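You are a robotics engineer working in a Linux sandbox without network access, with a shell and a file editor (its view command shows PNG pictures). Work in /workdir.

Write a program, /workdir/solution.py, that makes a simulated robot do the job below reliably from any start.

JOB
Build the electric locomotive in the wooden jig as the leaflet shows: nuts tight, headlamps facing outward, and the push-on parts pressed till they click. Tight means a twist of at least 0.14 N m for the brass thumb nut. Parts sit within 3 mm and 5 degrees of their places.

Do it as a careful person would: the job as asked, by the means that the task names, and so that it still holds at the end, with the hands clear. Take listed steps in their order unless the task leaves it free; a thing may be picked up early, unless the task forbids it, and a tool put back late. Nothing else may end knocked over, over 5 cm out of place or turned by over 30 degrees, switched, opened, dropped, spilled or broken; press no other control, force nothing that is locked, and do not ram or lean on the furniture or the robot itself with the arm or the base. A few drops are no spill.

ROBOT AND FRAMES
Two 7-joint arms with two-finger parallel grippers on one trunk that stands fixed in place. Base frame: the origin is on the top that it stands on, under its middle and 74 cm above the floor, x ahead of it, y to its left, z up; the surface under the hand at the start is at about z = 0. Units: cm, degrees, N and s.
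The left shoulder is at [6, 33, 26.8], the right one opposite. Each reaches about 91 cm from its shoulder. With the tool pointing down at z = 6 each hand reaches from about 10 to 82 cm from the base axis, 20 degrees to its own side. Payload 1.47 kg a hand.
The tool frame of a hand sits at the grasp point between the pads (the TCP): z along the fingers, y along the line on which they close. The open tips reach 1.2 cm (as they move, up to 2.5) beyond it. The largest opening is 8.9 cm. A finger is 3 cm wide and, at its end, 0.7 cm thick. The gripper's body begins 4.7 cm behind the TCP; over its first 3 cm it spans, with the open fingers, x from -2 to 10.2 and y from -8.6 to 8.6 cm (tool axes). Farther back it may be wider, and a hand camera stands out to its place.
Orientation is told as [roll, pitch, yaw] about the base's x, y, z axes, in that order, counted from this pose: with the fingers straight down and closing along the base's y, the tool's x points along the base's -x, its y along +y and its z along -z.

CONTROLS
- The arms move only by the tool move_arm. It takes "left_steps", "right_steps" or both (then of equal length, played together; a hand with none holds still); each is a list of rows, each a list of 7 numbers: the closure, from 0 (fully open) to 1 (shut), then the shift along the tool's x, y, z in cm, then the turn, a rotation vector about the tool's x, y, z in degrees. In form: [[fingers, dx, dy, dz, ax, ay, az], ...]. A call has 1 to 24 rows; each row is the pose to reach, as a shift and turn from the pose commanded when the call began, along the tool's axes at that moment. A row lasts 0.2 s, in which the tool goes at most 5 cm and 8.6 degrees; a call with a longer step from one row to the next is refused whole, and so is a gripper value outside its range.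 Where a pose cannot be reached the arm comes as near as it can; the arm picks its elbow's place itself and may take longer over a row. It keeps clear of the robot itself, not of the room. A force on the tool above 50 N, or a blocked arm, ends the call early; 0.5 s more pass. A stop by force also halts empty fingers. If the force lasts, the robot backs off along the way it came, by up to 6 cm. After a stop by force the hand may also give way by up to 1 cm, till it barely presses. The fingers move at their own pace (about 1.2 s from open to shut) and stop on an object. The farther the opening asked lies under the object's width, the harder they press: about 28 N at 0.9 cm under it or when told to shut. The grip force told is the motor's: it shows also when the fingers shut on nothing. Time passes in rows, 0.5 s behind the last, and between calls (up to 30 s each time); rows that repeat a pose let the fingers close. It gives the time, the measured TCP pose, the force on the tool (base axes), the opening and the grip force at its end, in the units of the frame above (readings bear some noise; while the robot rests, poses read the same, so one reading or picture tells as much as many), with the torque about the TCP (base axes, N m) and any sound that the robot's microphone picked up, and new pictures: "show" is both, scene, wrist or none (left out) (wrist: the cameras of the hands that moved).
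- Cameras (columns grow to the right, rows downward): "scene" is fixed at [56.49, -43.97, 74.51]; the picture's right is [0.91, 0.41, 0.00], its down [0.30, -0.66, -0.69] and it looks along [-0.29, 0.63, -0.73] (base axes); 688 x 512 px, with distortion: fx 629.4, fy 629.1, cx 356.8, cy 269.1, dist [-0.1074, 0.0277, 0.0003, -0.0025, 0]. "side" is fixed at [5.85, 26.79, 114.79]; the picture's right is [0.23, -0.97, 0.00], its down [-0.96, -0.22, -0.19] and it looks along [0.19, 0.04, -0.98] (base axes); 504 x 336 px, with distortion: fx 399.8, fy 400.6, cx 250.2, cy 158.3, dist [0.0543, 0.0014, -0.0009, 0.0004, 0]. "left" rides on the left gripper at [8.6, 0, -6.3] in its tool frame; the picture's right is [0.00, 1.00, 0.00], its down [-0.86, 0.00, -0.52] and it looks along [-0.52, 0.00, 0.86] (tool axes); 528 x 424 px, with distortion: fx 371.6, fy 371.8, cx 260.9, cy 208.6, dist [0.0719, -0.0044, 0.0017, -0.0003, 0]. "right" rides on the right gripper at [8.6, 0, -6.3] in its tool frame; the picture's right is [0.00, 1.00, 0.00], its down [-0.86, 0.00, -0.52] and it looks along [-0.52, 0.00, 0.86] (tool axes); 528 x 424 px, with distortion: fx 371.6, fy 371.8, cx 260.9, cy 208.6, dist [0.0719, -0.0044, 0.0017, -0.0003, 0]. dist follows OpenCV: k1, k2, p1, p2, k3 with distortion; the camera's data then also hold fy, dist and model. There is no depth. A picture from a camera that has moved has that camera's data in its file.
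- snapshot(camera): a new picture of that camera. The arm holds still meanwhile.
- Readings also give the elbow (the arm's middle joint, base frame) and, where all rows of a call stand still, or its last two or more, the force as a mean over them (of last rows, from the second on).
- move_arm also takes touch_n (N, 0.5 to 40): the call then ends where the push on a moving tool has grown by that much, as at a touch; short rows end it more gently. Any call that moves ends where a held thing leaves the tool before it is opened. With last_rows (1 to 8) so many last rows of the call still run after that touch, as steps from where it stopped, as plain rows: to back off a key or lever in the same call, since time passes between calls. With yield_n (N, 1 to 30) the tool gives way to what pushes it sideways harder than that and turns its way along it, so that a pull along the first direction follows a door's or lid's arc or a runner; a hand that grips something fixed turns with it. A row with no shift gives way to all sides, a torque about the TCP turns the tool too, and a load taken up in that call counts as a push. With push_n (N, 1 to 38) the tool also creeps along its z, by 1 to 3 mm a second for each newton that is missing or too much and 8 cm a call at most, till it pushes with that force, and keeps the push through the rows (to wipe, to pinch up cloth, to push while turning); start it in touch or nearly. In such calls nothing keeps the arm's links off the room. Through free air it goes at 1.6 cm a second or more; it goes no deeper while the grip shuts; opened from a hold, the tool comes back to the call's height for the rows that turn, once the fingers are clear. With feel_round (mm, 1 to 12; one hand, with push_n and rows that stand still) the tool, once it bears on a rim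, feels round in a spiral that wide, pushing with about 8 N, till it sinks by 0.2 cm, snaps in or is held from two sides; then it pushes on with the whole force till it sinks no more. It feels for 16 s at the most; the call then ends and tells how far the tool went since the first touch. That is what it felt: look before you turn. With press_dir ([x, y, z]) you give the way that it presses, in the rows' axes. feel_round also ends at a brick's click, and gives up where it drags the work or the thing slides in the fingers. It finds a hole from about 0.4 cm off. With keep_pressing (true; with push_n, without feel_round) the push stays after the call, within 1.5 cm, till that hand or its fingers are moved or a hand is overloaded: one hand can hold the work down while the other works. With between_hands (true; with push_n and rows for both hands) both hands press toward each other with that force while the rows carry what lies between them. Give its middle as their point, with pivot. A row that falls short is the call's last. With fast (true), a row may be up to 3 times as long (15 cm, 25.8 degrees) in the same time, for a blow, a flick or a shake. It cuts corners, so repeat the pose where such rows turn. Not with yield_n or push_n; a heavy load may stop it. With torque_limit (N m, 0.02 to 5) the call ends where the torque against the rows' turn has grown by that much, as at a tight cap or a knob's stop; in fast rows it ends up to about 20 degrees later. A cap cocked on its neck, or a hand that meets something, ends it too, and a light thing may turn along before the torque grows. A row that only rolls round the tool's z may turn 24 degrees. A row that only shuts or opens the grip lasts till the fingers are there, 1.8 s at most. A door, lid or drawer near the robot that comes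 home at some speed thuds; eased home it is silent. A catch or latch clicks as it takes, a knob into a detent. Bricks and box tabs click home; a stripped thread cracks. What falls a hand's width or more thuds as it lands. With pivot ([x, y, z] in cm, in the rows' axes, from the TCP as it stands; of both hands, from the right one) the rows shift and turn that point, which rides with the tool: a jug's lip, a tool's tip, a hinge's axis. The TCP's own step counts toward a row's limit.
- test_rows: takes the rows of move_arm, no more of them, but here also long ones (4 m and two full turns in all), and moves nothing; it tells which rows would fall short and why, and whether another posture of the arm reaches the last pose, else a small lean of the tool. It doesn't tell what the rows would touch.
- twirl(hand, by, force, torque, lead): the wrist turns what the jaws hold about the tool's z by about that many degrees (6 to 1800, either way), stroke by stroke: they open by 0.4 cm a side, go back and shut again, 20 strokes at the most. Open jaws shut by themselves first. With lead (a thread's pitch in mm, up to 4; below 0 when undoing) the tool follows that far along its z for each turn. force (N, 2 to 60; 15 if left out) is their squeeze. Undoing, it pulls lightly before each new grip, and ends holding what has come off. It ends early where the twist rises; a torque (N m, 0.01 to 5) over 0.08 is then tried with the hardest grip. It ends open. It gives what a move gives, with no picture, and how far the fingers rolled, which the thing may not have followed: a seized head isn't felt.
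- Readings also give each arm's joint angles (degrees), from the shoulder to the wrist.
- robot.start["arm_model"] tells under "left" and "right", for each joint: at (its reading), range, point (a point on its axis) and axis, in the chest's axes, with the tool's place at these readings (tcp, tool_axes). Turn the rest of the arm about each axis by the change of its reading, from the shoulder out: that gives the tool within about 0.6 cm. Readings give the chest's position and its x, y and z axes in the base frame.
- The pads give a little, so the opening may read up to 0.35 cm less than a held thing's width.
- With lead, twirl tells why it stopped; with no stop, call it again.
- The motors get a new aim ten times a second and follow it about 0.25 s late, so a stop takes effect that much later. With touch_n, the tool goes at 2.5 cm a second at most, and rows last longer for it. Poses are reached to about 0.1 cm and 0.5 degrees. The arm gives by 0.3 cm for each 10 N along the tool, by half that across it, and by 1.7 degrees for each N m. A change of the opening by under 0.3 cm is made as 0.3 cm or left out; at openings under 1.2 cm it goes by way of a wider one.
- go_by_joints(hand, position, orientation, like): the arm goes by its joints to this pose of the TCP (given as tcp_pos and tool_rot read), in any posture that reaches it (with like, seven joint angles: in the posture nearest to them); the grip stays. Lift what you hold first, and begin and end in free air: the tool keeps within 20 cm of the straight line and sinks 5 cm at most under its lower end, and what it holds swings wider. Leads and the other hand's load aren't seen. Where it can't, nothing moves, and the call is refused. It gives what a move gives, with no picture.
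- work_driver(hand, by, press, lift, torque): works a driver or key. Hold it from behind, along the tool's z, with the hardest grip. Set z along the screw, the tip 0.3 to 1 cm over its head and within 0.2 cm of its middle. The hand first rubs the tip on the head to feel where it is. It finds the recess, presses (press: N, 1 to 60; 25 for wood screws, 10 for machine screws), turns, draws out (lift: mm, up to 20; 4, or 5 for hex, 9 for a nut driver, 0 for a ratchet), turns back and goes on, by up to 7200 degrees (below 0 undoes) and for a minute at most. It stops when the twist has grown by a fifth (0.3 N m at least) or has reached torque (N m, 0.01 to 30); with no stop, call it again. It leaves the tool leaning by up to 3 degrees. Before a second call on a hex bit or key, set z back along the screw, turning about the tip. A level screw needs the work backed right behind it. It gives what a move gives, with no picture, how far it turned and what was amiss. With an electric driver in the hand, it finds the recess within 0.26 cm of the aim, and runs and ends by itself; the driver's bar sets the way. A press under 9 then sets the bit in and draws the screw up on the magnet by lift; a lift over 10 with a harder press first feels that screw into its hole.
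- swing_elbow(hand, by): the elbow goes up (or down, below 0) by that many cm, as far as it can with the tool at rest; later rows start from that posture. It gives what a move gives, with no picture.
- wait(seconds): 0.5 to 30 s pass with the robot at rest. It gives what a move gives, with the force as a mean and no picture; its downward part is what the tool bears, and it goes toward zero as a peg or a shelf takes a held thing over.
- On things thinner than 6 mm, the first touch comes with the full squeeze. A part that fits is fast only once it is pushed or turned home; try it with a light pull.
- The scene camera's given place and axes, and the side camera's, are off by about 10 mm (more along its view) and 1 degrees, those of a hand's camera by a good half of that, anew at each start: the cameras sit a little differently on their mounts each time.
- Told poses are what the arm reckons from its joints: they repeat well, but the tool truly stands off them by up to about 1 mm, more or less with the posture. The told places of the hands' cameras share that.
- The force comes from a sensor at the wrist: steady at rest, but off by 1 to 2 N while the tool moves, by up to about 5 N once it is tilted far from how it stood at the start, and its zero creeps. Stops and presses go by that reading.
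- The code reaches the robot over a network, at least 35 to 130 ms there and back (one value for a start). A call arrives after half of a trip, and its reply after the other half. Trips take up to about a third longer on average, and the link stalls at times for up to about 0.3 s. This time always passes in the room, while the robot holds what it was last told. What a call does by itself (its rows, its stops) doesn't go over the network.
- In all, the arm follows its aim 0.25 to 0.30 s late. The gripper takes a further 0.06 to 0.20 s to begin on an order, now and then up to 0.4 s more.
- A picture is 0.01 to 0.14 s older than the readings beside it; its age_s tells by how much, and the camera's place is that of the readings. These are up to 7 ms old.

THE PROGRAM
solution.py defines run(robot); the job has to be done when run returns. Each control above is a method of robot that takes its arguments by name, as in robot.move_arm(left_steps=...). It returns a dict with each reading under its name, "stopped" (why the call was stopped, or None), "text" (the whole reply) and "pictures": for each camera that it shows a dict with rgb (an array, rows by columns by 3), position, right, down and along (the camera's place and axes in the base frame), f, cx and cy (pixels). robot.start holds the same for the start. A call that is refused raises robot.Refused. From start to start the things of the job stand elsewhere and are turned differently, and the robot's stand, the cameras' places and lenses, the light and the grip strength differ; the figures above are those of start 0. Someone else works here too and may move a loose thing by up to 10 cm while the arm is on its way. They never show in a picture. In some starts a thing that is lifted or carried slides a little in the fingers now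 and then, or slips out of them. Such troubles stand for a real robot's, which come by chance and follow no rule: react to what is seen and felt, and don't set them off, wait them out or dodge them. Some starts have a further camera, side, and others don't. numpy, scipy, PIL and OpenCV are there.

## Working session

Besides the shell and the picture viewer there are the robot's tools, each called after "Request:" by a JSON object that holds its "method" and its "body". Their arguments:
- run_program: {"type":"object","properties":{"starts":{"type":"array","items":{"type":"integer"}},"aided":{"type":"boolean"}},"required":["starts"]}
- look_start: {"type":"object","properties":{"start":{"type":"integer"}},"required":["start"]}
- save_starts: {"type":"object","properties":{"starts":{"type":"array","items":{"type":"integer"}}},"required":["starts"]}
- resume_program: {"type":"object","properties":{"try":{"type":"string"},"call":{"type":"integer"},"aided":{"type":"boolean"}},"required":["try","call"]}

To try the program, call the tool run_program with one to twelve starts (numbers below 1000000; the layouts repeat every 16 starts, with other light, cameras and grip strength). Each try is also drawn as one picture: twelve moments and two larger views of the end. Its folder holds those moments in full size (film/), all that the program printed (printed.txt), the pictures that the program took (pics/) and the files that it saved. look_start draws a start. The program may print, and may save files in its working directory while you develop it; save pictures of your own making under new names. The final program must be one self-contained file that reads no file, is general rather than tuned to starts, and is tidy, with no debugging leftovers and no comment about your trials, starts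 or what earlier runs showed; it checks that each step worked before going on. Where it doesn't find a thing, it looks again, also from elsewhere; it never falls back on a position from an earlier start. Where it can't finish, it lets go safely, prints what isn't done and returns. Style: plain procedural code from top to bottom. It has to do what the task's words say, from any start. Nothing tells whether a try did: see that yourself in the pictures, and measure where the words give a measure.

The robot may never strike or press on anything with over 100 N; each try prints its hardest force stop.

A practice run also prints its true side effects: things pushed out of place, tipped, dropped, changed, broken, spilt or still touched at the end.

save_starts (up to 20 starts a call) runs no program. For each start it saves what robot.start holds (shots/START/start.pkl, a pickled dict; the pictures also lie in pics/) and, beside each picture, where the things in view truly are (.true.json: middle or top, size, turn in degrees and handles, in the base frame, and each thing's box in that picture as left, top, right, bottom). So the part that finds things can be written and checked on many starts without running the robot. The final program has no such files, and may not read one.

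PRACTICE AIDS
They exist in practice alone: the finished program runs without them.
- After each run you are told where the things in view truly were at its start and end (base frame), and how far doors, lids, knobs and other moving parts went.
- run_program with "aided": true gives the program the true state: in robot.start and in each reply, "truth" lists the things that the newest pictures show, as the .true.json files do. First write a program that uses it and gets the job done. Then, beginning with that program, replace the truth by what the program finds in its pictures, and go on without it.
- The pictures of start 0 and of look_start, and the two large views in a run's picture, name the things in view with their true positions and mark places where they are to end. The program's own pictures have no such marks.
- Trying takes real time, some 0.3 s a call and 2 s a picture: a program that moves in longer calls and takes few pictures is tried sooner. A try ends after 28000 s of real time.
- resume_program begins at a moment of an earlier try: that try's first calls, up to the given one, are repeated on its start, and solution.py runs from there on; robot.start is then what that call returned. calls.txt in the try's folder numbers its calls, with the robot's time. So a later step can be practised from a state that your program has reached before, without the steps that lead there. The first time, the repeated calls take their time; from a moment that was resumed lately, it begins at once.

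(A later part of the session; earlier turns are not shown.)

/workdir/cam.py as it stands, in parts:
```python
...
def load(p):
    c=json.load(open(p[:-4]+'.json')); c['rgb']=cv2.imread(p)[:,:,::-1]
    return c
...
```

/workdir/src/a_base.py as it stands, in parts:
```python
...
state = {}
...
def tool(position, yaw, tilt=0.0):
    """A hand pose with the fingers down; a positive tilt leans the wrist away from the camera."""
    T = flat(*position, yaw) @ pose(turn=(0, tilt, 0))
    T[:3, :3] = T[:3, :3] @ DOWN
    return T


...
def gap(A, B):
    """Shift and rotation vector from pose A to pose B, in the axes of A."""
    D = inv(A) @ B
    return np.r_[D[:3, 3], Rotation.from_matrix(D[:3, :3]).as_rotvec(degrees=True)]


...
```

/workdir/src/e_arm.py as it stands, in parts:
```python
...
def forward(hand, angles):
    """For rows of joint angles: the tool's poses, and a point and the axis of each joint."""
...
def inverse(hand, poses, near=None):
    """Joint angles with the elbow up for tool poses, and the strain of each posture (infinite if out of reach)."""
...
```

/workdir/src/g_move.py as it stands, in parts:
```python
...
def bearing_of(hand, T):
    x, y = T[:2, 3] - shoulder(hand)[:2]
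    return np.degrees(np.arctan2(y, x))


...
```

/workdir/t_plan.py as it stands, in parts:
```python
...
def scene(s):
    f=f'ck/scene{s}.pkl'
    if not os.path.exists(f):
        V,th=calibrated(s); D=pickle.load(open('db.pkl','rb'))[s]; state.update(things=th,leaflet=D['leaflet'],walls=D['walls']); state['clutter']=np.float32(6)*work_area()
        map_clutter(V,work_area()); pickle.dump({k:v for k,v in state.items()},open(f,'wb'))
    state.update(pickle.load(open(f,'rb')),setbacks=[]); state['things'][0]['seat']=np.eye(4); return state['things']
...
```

```bash
cd /workdir && cat src/n_job.py src/j_survey.py src/z_log.py t_mock.py
```

```text
# ---------------------------------------------------------------- the job

def begin(robot):
    state.update(robot=robot, reading=robot.start, arms=robot.start["arm_model"], chest=np.array(robot.start["chest position"]),
                 closure=dict.fromkeys(HANDS, 0.0), zoom=dict.fromkeys(HANDS, 1.0), wood={}, things=[], held=None, move=None,
                 clicks=0, setbacks=[], faults=[], walls=(60, 56), leaflet=flat(200, 0),
                 clutter=np.zeros(GRID.shape[:2], np.float32))
    state["told mount"] = {hand: inv(hand_pose(hand)) @ told_pose(robot.start["pictures"][hand]) for hand in HANDS}
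    state["mount"] = dict(state["told mount"])


def plan_for(thing, direct=True):
    return plan(thing, [seat_pose(thing["kind"], seat) for seat in open_seats(thing["kind"])], direct)


def hemmed_in(thing):
    """Whether the growing locomotive would make a part near the jig much harder to take than it is now."""
    jig, kinds = state["things"][0]["pose"], list(STEPS)
    if thing.get("roomy") or (np.abs(apply(inv(jig), middle(thing["kind"], thing["pose"]))[:2]) > (19, 11)).any():
        return False
    built = [(kind, jig @ seat) for kind in kinds[:kinds.index(thing["kind"]) + 1] for seat in seats_of(kind)]
    later = cost_of_taking(thing, planned=built)
    thing["roomy"] = later < 5
    return not thing["roomy"] and cost_of_taking(thing) + 2 < later


def in_the_way_of(thing):
    """The neighbours that keep the hand from a part, the likeliest first."""
    def distance(known):
        return norm(middle(known["kind"], known["pose"]) - middle(thing["kind"], thing["pose"])) - extent(known["kind"]).max() / 2
    near = sorted((known for known in loose() if known is not thing and distance(known) < 9), key=distance)
    if cost_of_taking(thing, *near) > cost_of_taking(thing) - 2:
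        return []
    return sorted(near, key=lambda known: cost_of_taking(thing, known))


def next_move(kind):
    """The next move for a step. Parts that soon would be hard to take, or that are in the way, are moved first."""
    if not loose(kind):
        raise Trouble(f"no {kind} is in sight")
    asides = [thing for thing in loose() if thing["kind"] != kind and hemmed_in(thing)]
    moves = [plan_for(thing) for thing in loose(kind)]
    best = min(moves, key=lambda move: move["cost"])
    if best["cost"] == np.inf:
        asides += [known for move in moves for known in in_the_way_of(move["thing"])]
    return next((move for move in (plan_for(thing, direct=False) for thing in asides) if move["cost"] < np.inf), best)


def advance(kind):
    move = state["move"] = next_move(kind)
    if move["cost"] == np.inf:
        raise Trouble(f"the {kind} cannot be reached")
    if pick_up(move):
        (fit_part if move["seated"] else put_down)(move["goal"])
    state["move"] = None


def come_free():
    """Puts a held part back on the table and lifts the hands clear. Returns where a part was lost, if one was."""
    held, lost_at = state["held"], None
    if held:
        stand_still(held["hand"], 3)
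        if holds(held["hand"], held["width"]):
            rise(held["hand"], STEPS[held["thing"]["kind"]][3] + 1.0)
            return put_down(state["move"]["start"])
        lost_at, state["held"] = held_pose()[:3, 3], None
        forget(held["thing"])
    for hand in HANDS:
        if hand_pose(hand)[2, 3] < 20:
            set_fingers(hand, min(opening_of(hand) + 0.6 * (state["closure"][hand] == 1), WIDEST))
            rise(hand, 4.0)
    return lost_at


def recover(count):
    """Clears up after a mishap and looks at the table again: where it happened and, if a part stays missing, all over."""
    move, was_held = state["move"], bool(state["held"])
    lost_at = come_free()
    state["move"] = None
    if move:
        state["setbacks"].append(move)
        if lost_at is not None or not was_held:
            search(move["thing"]["pose"][:3, 3] if lost_at is None else lost_at, 25 * (count % 3))
    if not move or move["thing"]["kind"] in missing():
        update_map(whole_tour((0, 6, -5)[count % 3]), work_area())


def do_step(kind):
    """Fits the parts of one step of the leaflet, recovering from a fair number of mishaps."""
    mishaps, upset = 0, False
    for _ in range(40):
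        try:
            if upset:
                recover(mishaps)
            upset = False
            if not open_seats(kind):
                return
            advance(kind)
        except Trouble as trouble:
            mishaps, upset = mishaps + 1, True
            if mishaps > 10:
                raise
            print(f"Trying again, as {trouble}.")
    raise Trouble(f"the {kind} does not get to its seat")


def stand_down():
    """Lets go of anything that is still held, on the table or else just where it is, and parks both arms."""
    try:
        come_free()
    except Trouble:
        held = state["held"]
        if held:
            creep(held["hand"], raised(hand_pose(held["hand"]), -hand_pose(held["hand"])[2, 3]), 0.5)
            let_go(held_pose(), 1.0, 5.0)
    for hand in HANDS:
        park(hand)


def run(robot):
    begin(robot)
    try:
        first_survey()
        if missing():
            update_map(whole_tour(6), work_area())
        for kind in STEPS:
            do_step(kind)
    except Trouble as trouble:
        print(f"Giving up, as {trouble}.")
    try:
        stand_down()
    except Trouble as trouble:
        state["faults"].append(f"the arms are not parked, as {trouble}")
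    faults = [f"a {kind} is not fitted" for kind in STEPS if open_seats(kind)] + state["faults"]
    print("Not done: " + "; ".join(faults) + "." if faults else "The locomotive is built.")


# ---------------------------------------------------------------- looking the table over

# Where the cameras go, 42 cm up: x, y, yaw and tilt. Those of the second round need to know where the walls are.
LOOKOUTS = dict(left=[(33, 33, 180, 5), (34, 4, 140, 8), (50, 4, 150, 30), (52, 34, 180, 30), (33, 36, 70, 10)],
                right=[(33, -33, 180, 5), (30, -8, 210, 8), (50, -4, 210, 30), (52, -34, 180, 30), (42, -54, 150, 22)])
FAR_LOOKOUTS = [(46, 56, 215, 25), (22, 66, 245, 15), (50, 76, 225, 30), (20, 86, 255, 28)]


def tour(hand, lookouts, shift):
    """Pictures from those of the lookouts, moved by a shift, that the arm can get to."""
    park(other(hand))
    set_fingers(hand, WIDEST)
    views = []
    for x, y, yaw, tilt in lookouts:
        goal = camera_at(hand, (x - shift, y + shift, 42), yaw + 3 * shift, tilt)
        if find_way(hand, goal, obstacles()):
            travel(hand, goal)
            views.append(look(hand))
    return views


def whole_tour(shift):
    return tour("right", LOOKOUTS["right"], shift) + tour("left", LOOKOUTS["left"] + FAR_LOOKOUTS, shift)


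def work_area():
    reach = np.min([norm(GRID - shoulder(hand)[:2], axis=-1) for hand in HANDS], 0)
    return (GRID < state["walls"]).all(-1) & (GRID[..., 0] > -8) & (norm(GRID, axis=-1) > 5.5) & (reach > 7) & (reach < 84)


def map_clutter(views, where):
    """Enters the heights of whatever the views show there that is no known thing."""
    cover(views, surroundings())
    heights = np.zeros(where.shape, np.float32)
    for patch in patches(views, where & (fixed_room(np.insert(GRID, 2, 0.9, -1)) > 0)):
        if len(patch) * CELL ** 2 > 1.5:
            levels = np.arange(1.0, TALLEST_PART)
            solid = np.cumprod(tally(views, patch[:, None] * [1, 1, 0] + levels[:, None] * UP)[1] == 0, axis=1)
            heights[cells(patch)] = solid.sum(1) + 1
    seen = np.zeros(where.shape, bool)
    seen[where] = tally(views, np.insert(GRID[where], 2, 0, 1))[0] > 0
    state["clutter"] = np.where(seen, heights, state["clutter"])


def first_survey():
    """Finds the walls, the leaflet, the jig and the parts, and calibrates the cameras on them."""
    for hand in HANDS:
        T = around_shoulder(hand, 0, 33, 33)
        jump(hand, T, inverse(hand, T)[0][0])
    views = []
    for hand in HANDS[::-1]:
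        own = tour(hand, LOOKOUTS[hand], 0)
        find_fingers(own)
        state["wood"][hand] = learn_wood(own)
        views += own
    calibrate(views, [], (4, 3, 2, 1.5))
    state["walls"] = find_walls(views)
    views += tour("left", FAR_LOOKOUTS, 0)
    state["walls"] = find_walls(views)
    jig = find_jig(views) or find_jig(views + whole_tour(6))
    if not jig:
        raise Trouble("the jig is not in sight")
    calibrate(views, [jig], (5, 3, 2))
    state.update(things=[jig], leaflet=find_leaflet(views, *state["walls"]), clutter=np.float32(6) * work_area())
    recognise(views, work_area(), as_laid_out)
    calibrate(views, state["things"], (4, 3, 2, 1.5))
    map_clutter(views, work_area())


def loose(kind=None):
    return [thing for thing in on_the_table() if "seat" not in thing and kind in (None, thing["kind"])]


def forget(thing):
    state["things"] = [known for known in state["things"] if known is not thing]


def update_map(views, where):
    """Forgets the parts that have left their places, finds the missing ones and enters the rest as clutter."""
    for thing in loose():
        if where[cells(thing["pose"][:3, 3])]:
            cover(views, surroundings(thing))
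            shown = best_views(views, apply(thing["pose"], thinned(MODELS[thing["kind"]]["skin"], 60)))
            if shown and likeness(thing["kind"], thing["pose"][None], shown, 200)[0] < -0.1:
                forget(thing)
    recognise(views, where, any_way_up)
    map_clutter(views, where)


def search(place, twist=0):
    """Looks round a place from three sides."""
    hand = min(HANDS, key=lambda hand: norm(place[:2] - shoulder(hand)[:2]))
    park(other(hand))
    set_fingers(hand, WIDEST)
    views = []
    for turn in bearing_of(hand, pose(place)) + twist + np.array([180, 250, 110]):
        if travel_to_any(hand, [looking_at(hand, place * [1, 1, 0], distance, turn, tilt)
                                for tilt in (15, 30, 0, -15) for distance in (36, 42)]):
            views.append(look(hand))
    if views:
        update_map(views, work_area() & (norm(GRID - place[:2], axis=-1) < 18))
import time as _time, pickle as _pickle, traceback as _tb, os as _os, glob as _glob, sys as _sys, resource as _res
np.set_printoptions(suppress=True, linewidth=220, precision=2)
def note(*a):
    with open('log.txt', 'a') as f: print(f"[{state.get('calls',0)} t={state['reading']['time_s']:.0f} cpu={_time.process_time():.0f}]", *a, file=f)
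def _init(self, *a):
    Exception.__init__(self, *a); note('TROUBLE', *a)
Trouble.__init__ = _init
_command = command
def _logged(name, kw, r):
    h = kw.get('hand') or ('left' if 'left_steps' in kw else 'right' if 'right_steps' in kw else None)
    extra = {k: v for k, v in r.items() if not k.startswith(('left', 'right', 'chest', 'time_s', 'truth', 'text', 'pictures', 'stopped in')) and v is not None}
    if h:
        rows = kw.get(h + '_steps')
        o = {k: v for k, v in kw.items() if k not in ('hand', 'like', 'position', 'orientation', h + '_steps')}
        note('  >', name, h[0], (len(rows), np.round(rows[-1], 2).tolist()) if rows else '', o or '', 'tcp', r[h + '_tcp_pos'], r[h + '_tool_rot'], 'F', r[h + '_ft_force'], 'M', r[h + '_ft_torque'], 'w', r[h + '_opening'], r[h + '_gripper_force'], 'q', np.round(r[h + '_joint angles']).astype(int).tolist(), list(extra.values()) or '')
    elif name == 'wait' and extra: note('  > wait', list(extra.values()))
    if 'truth' in r: state['truth'] = r['truth']
def command(name, **kw):
    state['calls'] = state.get('calls', 0) + 1
    before = state['reading']
    try: r = _command(name, **kw)
    except Trouble:
        if state['reading'] is not before: _logged(name, kw, state['reading'])
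        raise
    _logged(name, kw, r)
    return r
_look = look
def look(hand):
    v = _look(hand); v['number'] = state['views'] = state.get('views', -1) + 1; held = state['held']
    with open('views.pkl', 'ab') as f:
        _pickle.dump({**{k: x for k, x in v.items() if k in ('hand','tool','opening','focal','centre','dist','number')}, 'rgb': cv2.imencode('.png', v['rgb'])[1], 'call': state['calls'], 'mount': dict(state['mount']), 'zoom': dict(state['zoom']), 'told mount': state['told mount'], 'wood': dict(state['wood']), 'q': {h: reading(h, 'joint angles') for h in HANDS}, 'tcp': hand_pose(hand), 'held': held and (held['thing']['kind'], held['grip']),
                      'things': solids_of(on_the_table()), 'built': solids_of(assembly()), 'truth': state.get('truth'), 'leaflet': state.get('leaflet')}, f)
    note('  view', v['number'], hand, _sys._getframe(1).f_code.co_name, 'F', state['reading'][hand + '_ft_force'])
    return v
_refine = refine
def refine(solids, views, *a, **k):
    change, match = _refine(solids, views, *a, **k); who = _sys._getframe(1).f_code.co_name
    if who in ('sight_assembly', 'sits_well'):
        T = a[4]; note(who.upper() if who == 'sits_well' else who, solids[-1][0] if len(solids) == 1 else 'all', round(match, 2), gap(T, change @ T))
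    return change, match
_fit_in_hand = fit_in_hand
def fit_in_hand(view, kind, grip, *a):
    G, match = _fit_in_hand(view, kind, grip, *a); ref = state['held']['taken'] if state['held'] else grip
    note('grip' if state['held'] else 'took', kind, round(match, 2), middle(kind, G) - middle(kind, ref), gap(inv(ref), inv(G))[3:], 'w', view['opening'])
    return G, match
_relocate = relocate
def relocate(thing, view):
    T = thing['pose']; r = _relocate(thing, view)
    note('relocate', thing['kind'], r, round(judged(thing['kind'], thing['pose'], [view])['merit'], 2), gap(T, thing['pose']))
    return r
_pick_up = pick_up
def pick_up(move):
    G = move['start'] @ move['grip']
    note('PLAN', move['thing']['kind'], move['hand'], round(move['cost'], 1), move['seated'], move['start'][:3, 3], move['goal'][:3, 3], 'w', move['width'], 'tilt', round(np.degrees(np.arcsin(G[2, 0]))), 'up', round(move['start'][2, 2], 2))
    return _pick_up(move)
_lower = lower_into_seat
def lower_into_seat(hand, home):
    note('home', home[:3, 3], round(yaw_of(home), 1))
    try: return _lower(hand, home)
    finally: note('LOWERED', state['held']['thing']['kind'], hand, gap(home, hand_pose(hand)) * [1, 1, -1, 1, 1, 1])
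_update_map = update_map
def update_map(views, where):
    before = list(state['things']); _update_map(views, where)
    note('MAP gone', [t['kind'] for t in before if not any(t is u for u in state['things'])], 'new', [(t['kind'], round(t['merit'], 2), t['pose'][:3, 3].round(1), t['pose'][2, :3].round(1)) for t in state['things'] if not any(t is u for u in before)], 'missing', missing(), 'clutter', int((state['clutter'][where] > 0).sum()))
_first_survey = first_survey
def first_survey():
    _first_survey(); note('SURVEY missing', missing(), 'least', [(t['kind'], round(t['merit'], 2)) for t in state['things'][-3:]], 'walls', state['walls'], 'MB', _res.getrusage(0).ru_maxrss >> 10)
def checkpoint(name):
    import gzip
    with gzip.open(f"ck_{state['calls']:04d}_{name}.pkl.gz", 'wb', 1) as f:
        _pickle.dump({k: v for k, v in state.items() if k not in ('robot', 'reading')}, f)
def restore(robot, path):
    import gzip
    state.update(_pickle.load(gzip.open(path)), robot=robot, reading=robot.start)
_advance = advance
def advance(kind):
    checkpoint(kind)
    return _advance(kind)
_recover = recover
def recover(count):
    checkpoint('recover')
    return _recover(count)
_run = run
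def run(robot):
    try: _run(robot)
    except Exception: note('CRASH', _tb.format_exc()); print('CRASH', _tb.format_exc()[-300:])
    note('END', state['faults'], 'MB', _res.getrusage(0).ru_maxrss >> 10)
exec(open('t_plan.py').read().split("if __name__")[0])
class Mock:
    class Refused(Exception): pass
    def __init__(s):
        s.T={h:parking(h) for h in HANDS}; s.q={h:inverse(h,s.T[h])[0][0] for h in HANDS}; s.w=dict.fromkeys(HANDS,WIDEST); s.n=0; s.top=0
    def r(s,**k):
        s.n+=1; o=dict(stopped=None,time_s=0); o.update(k)
        for h in HANDS: o.update({h+'_tcp_pos':s.T[h][:3,3],h+'_tool_rot':Rotation.from_matrix(s.T[h][:3,:3]@DOWN).as_euler('xyz',degrees=True),h+'_opening':s.w[h],h+'_joint angles':s.q[h]})
        return o
    def go_by_joints(s,hand,position,orientation,like):
        T=pose(position); T[:3,:3]=Rotation.from_euler('xyz',orientation,degrees=True).as_matrix()@DOWN; s.T[hand]=T; s.q[hand]=np.array(like)
        if state['held']: s.top=max(s.top,T[2,3])
        return s.r()
    def move_arm(s,**k):
        h='left' if 'left_steps' in k else 'right'; row=k[h+'_steps'][-1]; assert len(k[h+'_steps'])<=24
        D=pose(row[1:4],row[4:]); s.T[h]=s.T[h]@D; stop=None
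        if state['held'] and held_pose is not None and k.get('touch_n')==2.0: s.T[h]=raised(s.T[h],1.0); stop='touch'
        if norm(row[1:])>0:
            q,st=inverse(h,s.T[h],s.q[h]); s.q[h]=q[0]
            if not np.isfinite(st[0]): print('  UNREACH',h,s.T[h][:3,3],q[0].round(),sys._getframe(3).f_code.co_name)
        s.w[h]=(1-row[0])*WIDEST if row[0]<1 else state['move']['width']
        return s.r(heard='snap' if k.get('push_n',0)>=18 else None,stopped=stop)
    def wait(s,seconds): return s.r()
    def twirl(s,**k): return s.r(stopped='torque')
def look(hand): return dict(tool=hand_pose(hand),opening=opening_of(hand))
def relocate(*a): return True
def fit_in_hand(view,kind,grip,*a): return grip,.8
def check_grip(): return None,True
def sight_assembly(*a): return True
def sits_well(*a): return True
def update_map(*a): pass
def why(hand,goal):
    maps=obstacles(); start,now=hand_pose(hand),reading(hand,'joint angles'); oq=reading(other(hand),'joint angles')
    def d(T): return f"{T[:3,3].round(0)} yaw {wrap(yaw_of(T)-bearing_of(hand,T)-180):.0f} tilt {np.degrees(np.arcsin(T[2,0])):.0f}"
    print('   from',d(start),now.round().astype(int),'to',d(goal),inverse(hand,goal)[0][0].round().astype(int))
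    for h in (10,16,26):
        stops=[at_height(start,h),at_height(goal,h),goal]; A,st=inverse(hand,stops); l,r=inverse(hand,stops[0],now); A[0],st[0]=(l[0],r[0]) if h>start[2,3] else (now,0)
        Q=sweep(A[:-1]); P=forward(hand,Q)[0]; f=lambda g:'%.1f/%.1f@%.1f/%.1f'%(g[0],g.min(),g.argmin()/len(g),g[-1])
        print('    h',h,st.round(1),'arm',f(arm_room(hand,Q,maps,oq)),'load',f(hand_room(P,load_points(hand),maps,5.7)),'body',f(hand_room(P,body_points(opening_of(hand)),maps,5.7)),'down',f(arm_room(hand,sweep(A[-2:]),maps,oq)))
_travel=travel
def travel(hand,goal):
    try: _travel(hand,goal)
    except Trouble:
        print('  NOWAY',hand,sys._getframe(1).f_code.co_name,state['move'] and state['move']['thing']['kind']); why(hand,goal); raise
_tta=travel_to_any
def travel_to_any(hand,poses):
    r=_tta(hand,poses); who=sys._getframe(1).f_code.co_name
    if not r and who!='search':
        ok=with_room(hand,poses); print('  NOANY',hand,who,state['move']['thing']['kind'],len(ok),'strain',np.isfinite(inverse(hand,np.array(poses))[1]).sum())
        why(hand,ok[0] if len(ok) else poses[0])
    return r
def recover(count):
    # cheat: skip the troubled part
    m=state['move']; a=m['thing']; state['held']=None; a['seat']=open_seats(a['kind'])[0]; a['pose']=seat_pose(a['kind'],a['seat']); M=state['robot']; M.__init__(); state.update(reading=M.r(),move=None)
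if __name__=='__main__':
  for s in map(int,sys.argv[1:]):
    scene(s); t=time.process_time(); m=Mock(); state.update(robot=m,reading=m.r(),closure=dict.fromkeys(HANDS,0.),clicks=0,faults=[],move=None,held=None)
    try:
        for kind in STEPS: do_step(kind)
        stand_down()
    except Trouble as e: print('GIVE UP',e)
    print(s,'calls',m.n,'top',round(m.top),state['faults'],round(time.process_time()-t),flush=True)
```

```bash
cd /workdir && cat t_plan.py; cat o0 o1 | cut -c1-220 | head -150
```

```text
exec(open('dev.py').read())
def scene(s):
    f=f'ck/scene{s}.pkl'
    if not os.path.exists(f):
        V,th=calibrated(s); D=pickle.load(open('db.pkl','rb'))[s]; state.update(things=th,leaflet=D['leaflet'],walls=D['walls']); state['clutter']=np.float32(6)*work_area()
        map_clutter(V,work_area()); pickle.dump({k:v for k,v in state.items()},open(f,'wb'))
    state.update(pickle.load(open(f,'rb')),setbacks=[]); state['things'][0]['seat']=np.eye(4); return state['things']
def top(c,half=9,extra=(),N=360):
    im=np.full((N,N,3),255,np.uint8); px=lambda P:np.c_[N/2-(P[:,1]-c[1])*N/2/half,N/2-(P[:,0]-c[0])*N/2/half]
    h=np.maximum(state['clutter'],(fixed_room(np.insert(GRID,2,1,-1))<0)*12); sel=h>0
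    for p,z in zip(px(GRID[sel]),h[sel]):
        if -5<p[0]<N+5 and -5<p[1]<N+5: cv2.circle(im,tuple(int(x) for x in p),2,(int(max(0,255-z*20)),200,200),-1)
    for k,T in sorted(list(solids_of(state['things']))+list(extra),key=lambda a:a[1][2,3]):
        for C in MODELS[k]['corners']: cv2.polylines(im,[cv2.convexHull(px(apply(T,C)).astype(np.int32))],True,(0,0,255) if k=='finger' else (0,0,0),1)
    return im
def simulate(s,kinds=STEPS):
    out=[]
    for kind in kinds:
        txt=''; n=0
        while open_seats(kind):
            p=next_move(kind); a=p['thing']; n+=1; tilt=np.degrees(np.arcsin((p['start']@p['grip'])[2,0]))
            txt+=('' if a['kind']==kind else '*'+a['kind'][:4])+p['hand'][0].upper()+('%.0f'%p['cost'])+('' if abs(tilt)<5 else '/%d'%tilt)+' '
            if not np.isfinite(p['cost']) or n>14:
                im=top(a['pose'][:3,3]); cv2.putText(im,f"{s} {kind} {a['pose'][:2,3].round()}",(5,20),0,.6,(0,0,255),2); cv2.imwrite(f'v/inf_{s}_{kind}{len(open_seats(kind))}.png',im)
                a=loose(kind)[0] if a['kind']!=kind else a; p['seated']=True; p['goal']=seat_pose(kind,open_seats(kind)[0])
            a['pose']=p['goal']
            if p['seated']: a['seat']=min(open_seats(kind),key=lambda S:norm(seat_pose(kind,S)[:3,3]-a['pose'][:3,3])); a['pose']=seat_pose(kind,a['seat'])
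        if n>KIT[kind]*(1+(kind=='lamp')) or 'inf' in txt: out.append(kind[:4]+':'+txt)
    return ''.join(out)
if __name__=='__main__':
  for s in map(int,sys.argv[1:]):
    th=scene(s); t=time.process_time(); print(s,simulate(s),round(time.process_time()-t),flush=True)
  NOWAY right pick_up chassis
   from [22. 30. 17.] yaw 22 tilt 30 [ 74  22   1 108  29  24 -48] to [21. 32.  7.] yaw 22 tilt 30 [ 74  36   3 104  37  15 -56]
    h 10 [0.  0.1 0.2] arm 0.6/0.5@0.2/1.3 load 2.5/2.5@0.0/2.5 body 2.5/2.5@0.0/2.5 down 1.3/1.3@0.0/2.6
    h 16 [0.  0.1 0.2] arm 0.6/-0.3@0.8/-0.3 load 2.5/2.5@0.0/2.5 body 2.5/2.5@0.0/2.5 down -0.3/-0.3@0.0/2.6
    h 26 [0.1 0.  0.2] arm 0.3/-0.4@0.8/-0.4 load 2.5/2.5@0.0/2.5 body 2.5/2.5@0.0/2.5 down -0.4/-1.1@0.4/2.6
Trying again, as the right arm has no clear way.
  NOANY right bring_over pantograph 0 strain 5
   from [49.  1.  5.] yaw -51 tilt 0 [ 39  29   0 110   0  41  51] to [35. 30. 21.] yaw 25 tilt -0 [ 65  55   0  38   0  87 -25]
    h 10 [0.  0.5 0.5] arm 6.5/-0.7@1.0/-0.7 load 2.5/2.5@0.0/2.5 body 2.5/1.3@0.1/2.5 down -0.7/-0.7@0.0/-0.7
    h 16 [0.  0.5 0.5] arm 6.5/-0.7@1.0/-0.7 load 2.5/2.5@0.0/2.5 body 2.5/2.5@0.0/2.5 down -0.7/-0.7@0.0/-0.7
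    h 26 [0.  inf 0.5] arm 6.5/-1.2@1.0/-1.2 load 2.5/2.5@0.0/2.5 body 2.5/2.5@0.0/2.5 down -1.2/-1.9@0.4/-0.7
Trying again, as the right arm has no way to the seat of the pantograph.
  NOANY right pick_up lamp 0 strain 28
   from [ 25. -52.  50.] yaw 0 tilt 0 [-45 -29   0  98   0 111   0] to [30. 11.  5.] yaw -89 tilt 60 [ 83  40   0 105 -56  76 146]
    h 10 [0.  0.4 0.5] arm 6.5/-3.7@1.0/-3.7 load 2.5/2.5@0.0/2.5 body 2.5/2.5@0.0/2.5 down -3.7/-3.7@0.0/-1.2
    h 16 [0.  0.4 0.5] arm 6.5/-4.4@1.0/-4.4 load 2.5/2.5@0.0/2.5 body 2.5/2.5@0.0/2.5 down -4.4/-4.6@0.2/-1.2
    h 26 [0.  0.4 0.5] arm 6.5/-0.6@1.0/-0.6 load 2.5/2.5@0.0/2.5 body 2.5/2.5@0.0/2.5 down -0.6/-5.4@0.5/-1.2
Trying again, as the right camera cannot get a view of the lamp.
0 calls 62 top 17 [] 109
  NOANY left pick_up speaker 16 strain 29
   from [22. -3. 13.] yaw -114 tilt -0 [  66   -6    0  141    0   45 -114] to [-4. 15. 12.] yaw -46 tilt -5 [125 -49  -2 172  -6  60 -39]
    h 10 [0.  1.7 1.7] arm 6.5/-4.9@0.5/2.8 load 2.5/0.0@0.5/2.5 body 2.5/0.0@0.2/2.5 down 2.8/2.8@0.0/2.8
    h 16 [0.  1.2 1.7] arm 6.5/-4.9@0.5/2.9 load 2.5/0.0@0.5/2.5 body 2.5/0.0@0.2/2.5 down 2.9/2.8@0.8/2.8
    h 26 [0.  0.1 1.7] arm 6.5/-4.9@0.5/2.1 load 2.5/0.0@0.5/2.5 body 2.5/0.0@0.2/2.5 down 2.1/2.1@0.0/2.8
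Trying again, as the left camera cannot get a view of the speaker.
  NOWAY left pick_up pantograph
   from [ 11. -13.  14.] yaw 94 tilt -5 [ 82   6   0 126   7  49  87] to [  7. -15.   7.] yaw 58 tilt -40 [75 35  0 99 28 78 32]
    h 10 [0.  0.1 0.1] arm 2.2/-0.1@0.9/-0.1 load 2.5/2.5@0.0/2.5 body 2.5/2.5@0.0/2.5 down -0.1/-0.1@0.5/-0.1
    h 16 [0.  0.1 0.1] arm 2.3/-0.1@1.0/-0.1 load 2.5/2.5@0.0/2.5 body 2.5/2.5@0.0/2.5 down -0.1/-0.2@0.8/-0.1
    h 26 [0.  0.1 0.1] arm 2.8/0.5@1.0/0.5 load 2.5/2.5@0.0/2.5 body 2.5/2.5@0.0/2.5 down 0.5/-1.3@0.3/-0.1
Trying again, as the left arm has no clear way.
1 calls 92 top 17 [] 80
  NOANY right bring_over cab 0 strain 3
   from [50. -2.  7.] yaw 10 tilt 0 [ 35  24   0 113   0  43 -10] to [35. 32. 18.] yaw 24 tilt -0 [ 66  55   0  42   0  83 -24]
    h 10 [ 0. inf inf] arm 6.5/0.5@1.0/0.5 load 0.0/0.0@0.0/2.5 body 2.5/2.5@0.0/2.5 down 0.5/0.5@0.0/0.5
    h 16 [ 0. inf inf] arm 6.5/0.5@1.0/0.5 load 2.5/2.5@0.0/2.5 body 2.5/2.5@0.0/2.5 down 0.5/0.5@0.0/0.5
    h 26 [ 0. inf inf] arm 6.5/-1.8@1.0/-1.8 load 2.5/2.5@0.0/2.5 body 2.5/2.5@0.0/2.5 down -1.8/-1.8@0.0/0.5
Trying again, as the right arm has no way to the seat of the cab.
  NOANY right bring_over roof 0 strain 3
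   from [15.  8.  6.] yaw 2 tilt -0 [ 78   7   0 140   0  33  -2] to [35. 32. 20.] yaw 24 tilt -0 [ 66  55   0  40   0  85 -24]
    h 10 [ 0. inf inf] arm 4.3/-0.4@1.0/-0.4 load 2.5/2.0@0.5/2.5 body 2.5/2.5@0.0/2.5 down -0.4/-0.4@0.0/-0.4
    h 16 [ 0. inf inf] arm 4.3/-0.6@0.9/-0.4 load 2.5/2.5@0.0/2.5 body 2.5/2.5@0.0/2.5 down -0.4/-0.4@0.0/-0.4
    h 26 [ 0. inf inf] arm 4.3/-1.8@1.0/-1.8 load 2.5/2.5@0.0/2.5 body 2.5/2.5@0.0/2.5 down -1.8/-1.8@0.0/-0.4
Trying again, as the right arm has no way to the seat of the roof.
  NOANY right bring_over pantograph 0 strain 5
   from [42. -0.  5.] yaw 138 tilt 0 [  42   20    0  125    0   36 -138] to [35. 30. 21.] yaw 25 tilt -0 [ 65  56   0  36   0  88 -25]
    h 10 [0.  0.7 0.7] arm 6.5/-0.8@1.0/-0.8 load 2.5/2.5@0.0/2.5 body 2.5/2.5@0.0/2.5 down -0.8/-0.8@0.0/-0.8
    h 16 [0.  0.7 0.7] arm 6.5/-0.8@1.0/-0.8 load 2.5/2.5@0.0/2.5 body 2.5/2.5@0.0/2.5 down -0.8/-0.8@0.0/-0.8
    h 26 [0.  inf 0.7] arm 6.5/-1.2@1.0/-1.2 load 2.5/2.5@0.0/2.5 body 2.5/2.5@0.0/2.5 down -1.2/-1.3@0.2/-0.8
Trying again, as the right arm has no way to the seat of the pantograph.
2 calls 99 top 17 [] 54
  NOWAY right pick_up lamp
   from [ 20. -31.   4.] yaw 145 tilt 60 [ -63   23   47  148   -1   75 -161] to [ 16. -28.   7.] yaw 128 tilt 60 [ -29    5   20  157   15   77 -172]
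    h 10 [inf inf inf] arm 5.7/2.3@1.0/2.3 load 2.5/2.5@0.0/2.5 body 2.5/2.5@0.0/2.5 down 2.3/2.3@0.0/3.4
    h 16 [inf 2.1 inf] arm 5.0/1.4@0.9/1.4 load 2.5/2.5@0.0/2.5 body 2.5/2.5@0.0/2.5 down 1.4/1.4@0.0/3.4
    h 26 [1.5 1.  inf] arm 2.9/-0.7@0.9/-0.7 load 2.5/2.5@0.0/2.5 body 2.5/2.5@0.0/2.5 down -0.7/-0.7@0.0/3.4
Trying again, as the right arm has no clear way.
4 calls 1 top 0 [] 58
  NOANY right pick_up chassis 0 strain 0
   from [ 25. -52.  50.] yaw 0 tilt 0 [-45 -29   0  98   0 111   0] to [39. 33. 16.] yaw 34 tilt -0 [ 63  59   0  40   0  81 -34]
    h 10 [ 0. inf inf] arm 6.5/1.1@0.6/3.7 load 2.5/0.4@0.8/2.5 body 2.5/0.0@0.5/2.5 down 3.7/3.7@0.0/3.7
    h 16 [ 0. inf inf] arm 6.5/1.1@0.6/3.7 load 2.5/0.4@0.8/2.5 body 2.5/0.0@0.5/2.5 down 3.7/3.7@0.0/3.7
    h 26 [ 0. inf inf] arm 6.5/0.2@1.0/0.2 load 2.5/2.5@0.0/2.5 body 2.5/1.6@0.6/2.5 down 0.2/0.2@0.0/3.7
Trying again, as the right camera cannot get a view of the chassis.
5 calls 546 top 26 [] 66
  NOWAY right pick_up disc
   from [22. 21. 18.] yaw -98 tilt -5 [ 72  20   0 100   6  60  93] to [15. 24.  7.] yaw -105 tilt -20 [ 75  31   0 105  28  45  79]
    h 10 [0.  0.1 0.1] arm 2.9/0.1@0.8/0.1 load 2.5/2.5@0.0/2.5 body 2.5/2.5@0.0/2.5 down 0.1/0.1@0.0/1.4
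    h 16 [0.  0.1 0.1] arm 2.9/-1.8@0.9/-1.8 load 2.5/2.5@0.0/2.5 body 2.5/2.5@0.0/2.5 down -1.8/-1.8@0.0/1.4
    h 26 [0.  0.1 0.1] arm 3.8/-2.7@0.9/-2.7 load 2.5/2.5@0.0/2.5 body 2.5/2.5@0.0/2.5 down -2.7/-3.0@0.1/1.4
Trying again, as the right arm has no clear way.
7 calls 396 top 22 [] 133
  NOANY right pick_up wheelset 0 strain 36
   from [32.  5. 10.] yaw 34 tilt -0 [ 56  10   0 128   0  42 -34] to [19. 25. 10.] yaw 17 tilt 20 [ 76  22   0 117  15  23 -30]
    h 10 [0. 0. 0.] arm 6.5/-0.4@0.9/-0.4 load 2.5/0.8@0.2/2.5 body 2.5/2.5@0.0/2.5 down -0.4/-0.4@0.0/-0.4
    h 16 [0. 0. 0.] arm 6.5/-1.8@0.9/-1.8 load 2.5/2.5@0.0/2.5 body 2.5/2.5@0.0/2.5 down -1.8/-1.8@0.0/-0.4
    h 26 [0. 0. 0.] arm 6.5/-0.3@0.9/-0.3 load 2.5/2.5@0.0/2.5 body 2.5/2.5@0.0/2.5 down -0.3/-1.9@0.6/-0.4
Trying again, as the right camera cannot get a view of the wheelset.
  NOANY left pick_up lamp 0 strain 12
   from [45. -1.  7.] yaw 125 tilt 15 [ 45  27   0 107 -14  56 138] to [44. -7.  5.] yaw 130 tilt 60 [ 63  93  -9   8 -29 128 135]
    h 10 [ 0. inf inf] arm 6.0/1.5@1.0/1.5 load 2.5/2.5@0.0/2.5 body 2.5/2.5@0.0/2.5 down 1.5/-0.5@0.8/-0.5
    h 16 [ 0. inf inf] arm 6.5/2.5@1.0/2.5 load 2.5/2.5@0.0/2.5 body 2.5/2.5@0.0/2.5 down 2.5/-0.5@0.9/-0.5
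    h 26 [ 0. inf inf] arm 6.5/6.5@0.0/6.5 load 2.5/2.5@0.0/2.5 body 2.5/2.5@0.0/2.5 down 6.5/-0.5@1.0/-0.5
Trying again, as the left camera cannot get a view of the lamp.
8 calls 1 top 0 [] 60
  NOWAY left pick_up motor
   from [62. 78. 16.] yaw -164 tilt -5 [ -45   54   15   49  -14   73 -158] to [65. 83.  7.] yaw -125 tilt -20 [ -35   76    0   26  -18   69 -115]
    h 10 [0.  inf 1.8] arm 6.1/0.4@0.9/0.4 load 2.5/2.5@0.0/2.5 body 2.5/2.0@0.9/2.0 down 0.4/0.4@0.0/0.4
    h 16 [0.  inf 1.8] arm 6.1/1.7@0.9/1.7 load 2.5/2.5@0.0/2.5 body 2.5/1.5@0.9/1.5 down 1.7/0.2@0.6/0.4
    h 26 [inf inf 1.8] arm 6.5/4.3@0.7/4.6 load 2.5/2.5@0.0/2.5 body 2.5/2.5@0.0/2.5 down 4.6/0.1@0.8/0.4
Trying again, as the left arm has no clear way.
9 calls 453 top 22 [] 66
  NOWAY right pick_up cab
   from [11. 16.  9.] yaw 127 tilt 50 [  70   45    0   80   29   96 -149] to [ 5. 13.  8.] yaw 120 tilt 50 [  75   38    0   96   32   88 -149]
    h 10 [0.3 0.3 0.3] arm 2.5/-0.8@0.9/-0.8 load 2.5/2.2@0.9/2.2 body 2.5/2.5@0.0/2.5 down -0.8/-0.8@0.0/-0.6
    h 16 [0.2 0.2 0.3] arm -0.0/-0.5@0.5/-0.3 load 2.5/2.5@0.0/2.5 body 2.5/2.5@0.0/2.5 down -0.3/-0.9@0.4/-0.6
    h 26 [0.1 0.1 0.3] arm -0.1/-0.5@0.4/0.0 load 2.5/2.5@0.0/2.5 body 2.5/2.5@0.0/2.5 down 0.0/-1.3@0.3/-0.6
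Trying again, as the right arm has no clear way.
  UNREACH left [27.11 23.17  8.71] [ 25. -36.  -0. 174.   0.  42. -65.] creep
10 calls 244 top 21 [] 75
```

View /workdir/start0/pics/000_scene.png

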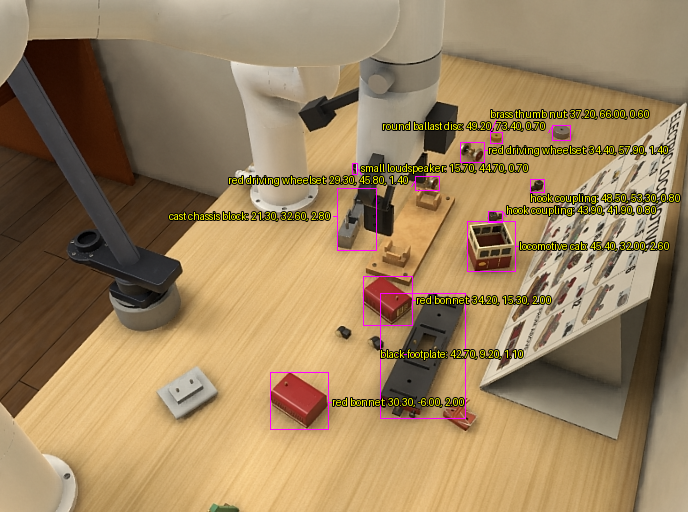

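```bash
cd /workdir && cat dev.py | head -30; cat > t.py <<'E'
exec(open('t_plan.py').read().split("if __name__")[0])
D=pickle.load(open('db.pkl','rb'))
print([ (s,np.round(D[s]['walls']).tolist()) for s in range(16)])
scene(2)
print(state['arms']['left']['range'])
for p in ([35,32,18],[35,30,21],[39,33,16],[39,33,10],[39,33,5]):
    T=tool(p,0); T=tool(p,bearing_of('right',T)+204)
    q,st=inverse('right',T); print(p,q.round(1),st,gap(forward('right',q)[0][0],T).round(2))
    q,st=inverse('right',T,q[0]); print(p,q.round(1),st,gap(forward('right',q)[0][0],T).round(2))
E
python t.py
```

```text
import pickle, ast, re, time, sys, glob, json, os
os.system("rm -f /workdir/v/a.png")
for f in sorted(glob.glob('/workdir/src/[a-y]_*.py')): exec(compile(open(f).read(),f,'exec'))
np.set_printoptions(suppress=True,linewidth=200,precision=2)
def read_pose(r,h):
    state['reading']=r; return hand_pose(h)
def setup(s):
    r=pickle.load(open(f'/workdir/shots/{s}/start.pkl','rb'))
    state['told mount']={h:inv(read_pose(r,h))@told_pose(r['pictures'][h]) for h in HANDS}
    state.update(mount=dict(state['told mount']),zoom={h:1. for h in HANDS},arms=r['arm_model'],chest=np.array(r['chest position']),things=[],held=None); return r
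def load_log(p):
    return [dict(make_view(h,r['pictures'][h],r[h+'_opening']),name=n) for h,n,r in pickle.load(open(p,'rb'))]
def overlay(view,items,N=480,pad=1.15,blockers=(),centre=None,half=None,gamma=.7,raw=False):
    pts=np.vstack([project(view,apply(T,np.vstack(MODELS[k]['corners']))) for k,T in items]) if centre is None else None
    c=(pts.min(0)+pts.max(0))/2 if centre is None else np.array(centre); w=(pts.max(0)-pts.min(0)).max()/2*pad+3 if half is None else half
    k=N/2/w; M=np.array([[k,0,N/2-k*c[0]],[0,k,N/2-k*c[1]]])
    im=cv2.warpAffine(view['rgb'][:,:,::-1],M,(N,N),flags=cv2.INTER_CUBIC); im=(255*(im/255.)**gamma).astype(np.uint8)
    if raw: return im
    for kind,T in items:
        m=MODELS[kind]; i=visible_edges(view,m,T,[b for b in list(items)+list(blockers) if b[1] is not T],5000)
        if len(i)==0: continue
        P=apply(T,m['edge'][i]); A=m['along'][i]@T[:3,:3].T
        o,s,_=edge_offsets(view,P,A,1.5); g=trust(s)*np.exp(-(o/.9)**2)
        for p,q in zip(project(view,P)@M[:,:2].T+M[:,2],g):
            cv2.circle(im,(int(p[0]*8),int(p[1]*8)),8,(0,255,0) if q>.4 else (255,0,255),-1,cv2.LINE_AA,3)
    return im
def sheet(ims,cols,path='v/a.png'):
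    ims=list(ims)
    while len(ims)%cols: ims.append(ims[0]*0)
    cv2.imwrite(path,np.vstack([np.hstack(ims[i:i+cols]) for i in range(0,len(ims),cols)]))
[(0, [74.0, 96.0]), (1, [64.0, 62.0]), (2, [74.0, 97.0]), (3, [74.0, 61.0]), (4, [74.0, 56.0]), (5, [69.0, 71.0]), (6, [74.0, 67.0]), (7, [74.0, 56.0]), (8, [73.0, 66.0]), (9, [74.0, 103.0]), (10, [69.0, 82.0]), (11, [74.0, 66.0]), (12, [74.0, 77.0]), (13, [74.0, 62.0]), (14, [74.0, 72.0]), (15, [74.0, 61.0])]
[[-175.0, 175.0], [-116.0, 118.0], [-175.0, 175.0], [-3.0, 181.0], [-175.0, 175.0], [-95.0, 178.0], [-175.0, 175.0]]
[35, 32, 18] [[ 66.   75.8  -0.1   4.5   0.1  99.6 -24. ]] [inf] [ 1.25  0.56 -0.34  0.04 -0.09  0.  ]
[35, 32, 18] [[ 66.   56.2  -0.1  40.6   0.1  83.1 -24. ]] [inf] [ 1.21  0.54 -0.33  0.03 -0.07  0.  ]
[35, 30, 21] [[ 65.3  56.6  -0.   34.4   0.   89.  -24. ]] [0.85] [-0.  0. -0. -0. -0.  0.]
[35, 30, 21] [[ 65.3  56.6  -0.   34.4   0.   89.  -24. ]] [0.85] [ 0.  0.  0. -0. -0.  0.]
[39, 33, 16] [[ 63.5  58.8  -0.1  40.    0.1  81.1 -24. ]] [inf] [ 3.04  1.35 -0.72  0.04 -0.1  -0.  ]
[39, 33, 16] [[ 63.5  58.8  -0.1  40.    0.1  81.1 -24. ]] [inf] [ 3.04  1.35 -0.72  0.04 -0.1  -0.  ]
[39, 33, 10] [[ 63.5  63.8  -0.1  40.    0.1  76.1 -24. ]] [inf] [ 2.21  0.98 -0.31  0.03 -0.07 -0.  ]
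[39, 33, 10] [[ 63.5  63.8  -0.1  40.    0.1  76.1 -24. ]] [inf] [ 2.21  0.98 -0.31  0.03 -0.07 -0.  ]
[39, 33, 5] [[ 63.4  81.2  -0.1  15.9   0.1  82.9 -24. ]] [inf] [ 1.33  0.59 -0.07  0.02 -0.04 -0.  ]
[39, 33, 5] [[ 63.4  81.2  -0.1  15.9   0.1  82.9 -24. ]] [inf] [ 1.33  0.59 -0.07  0.02 -0.04 -0.  ]
```

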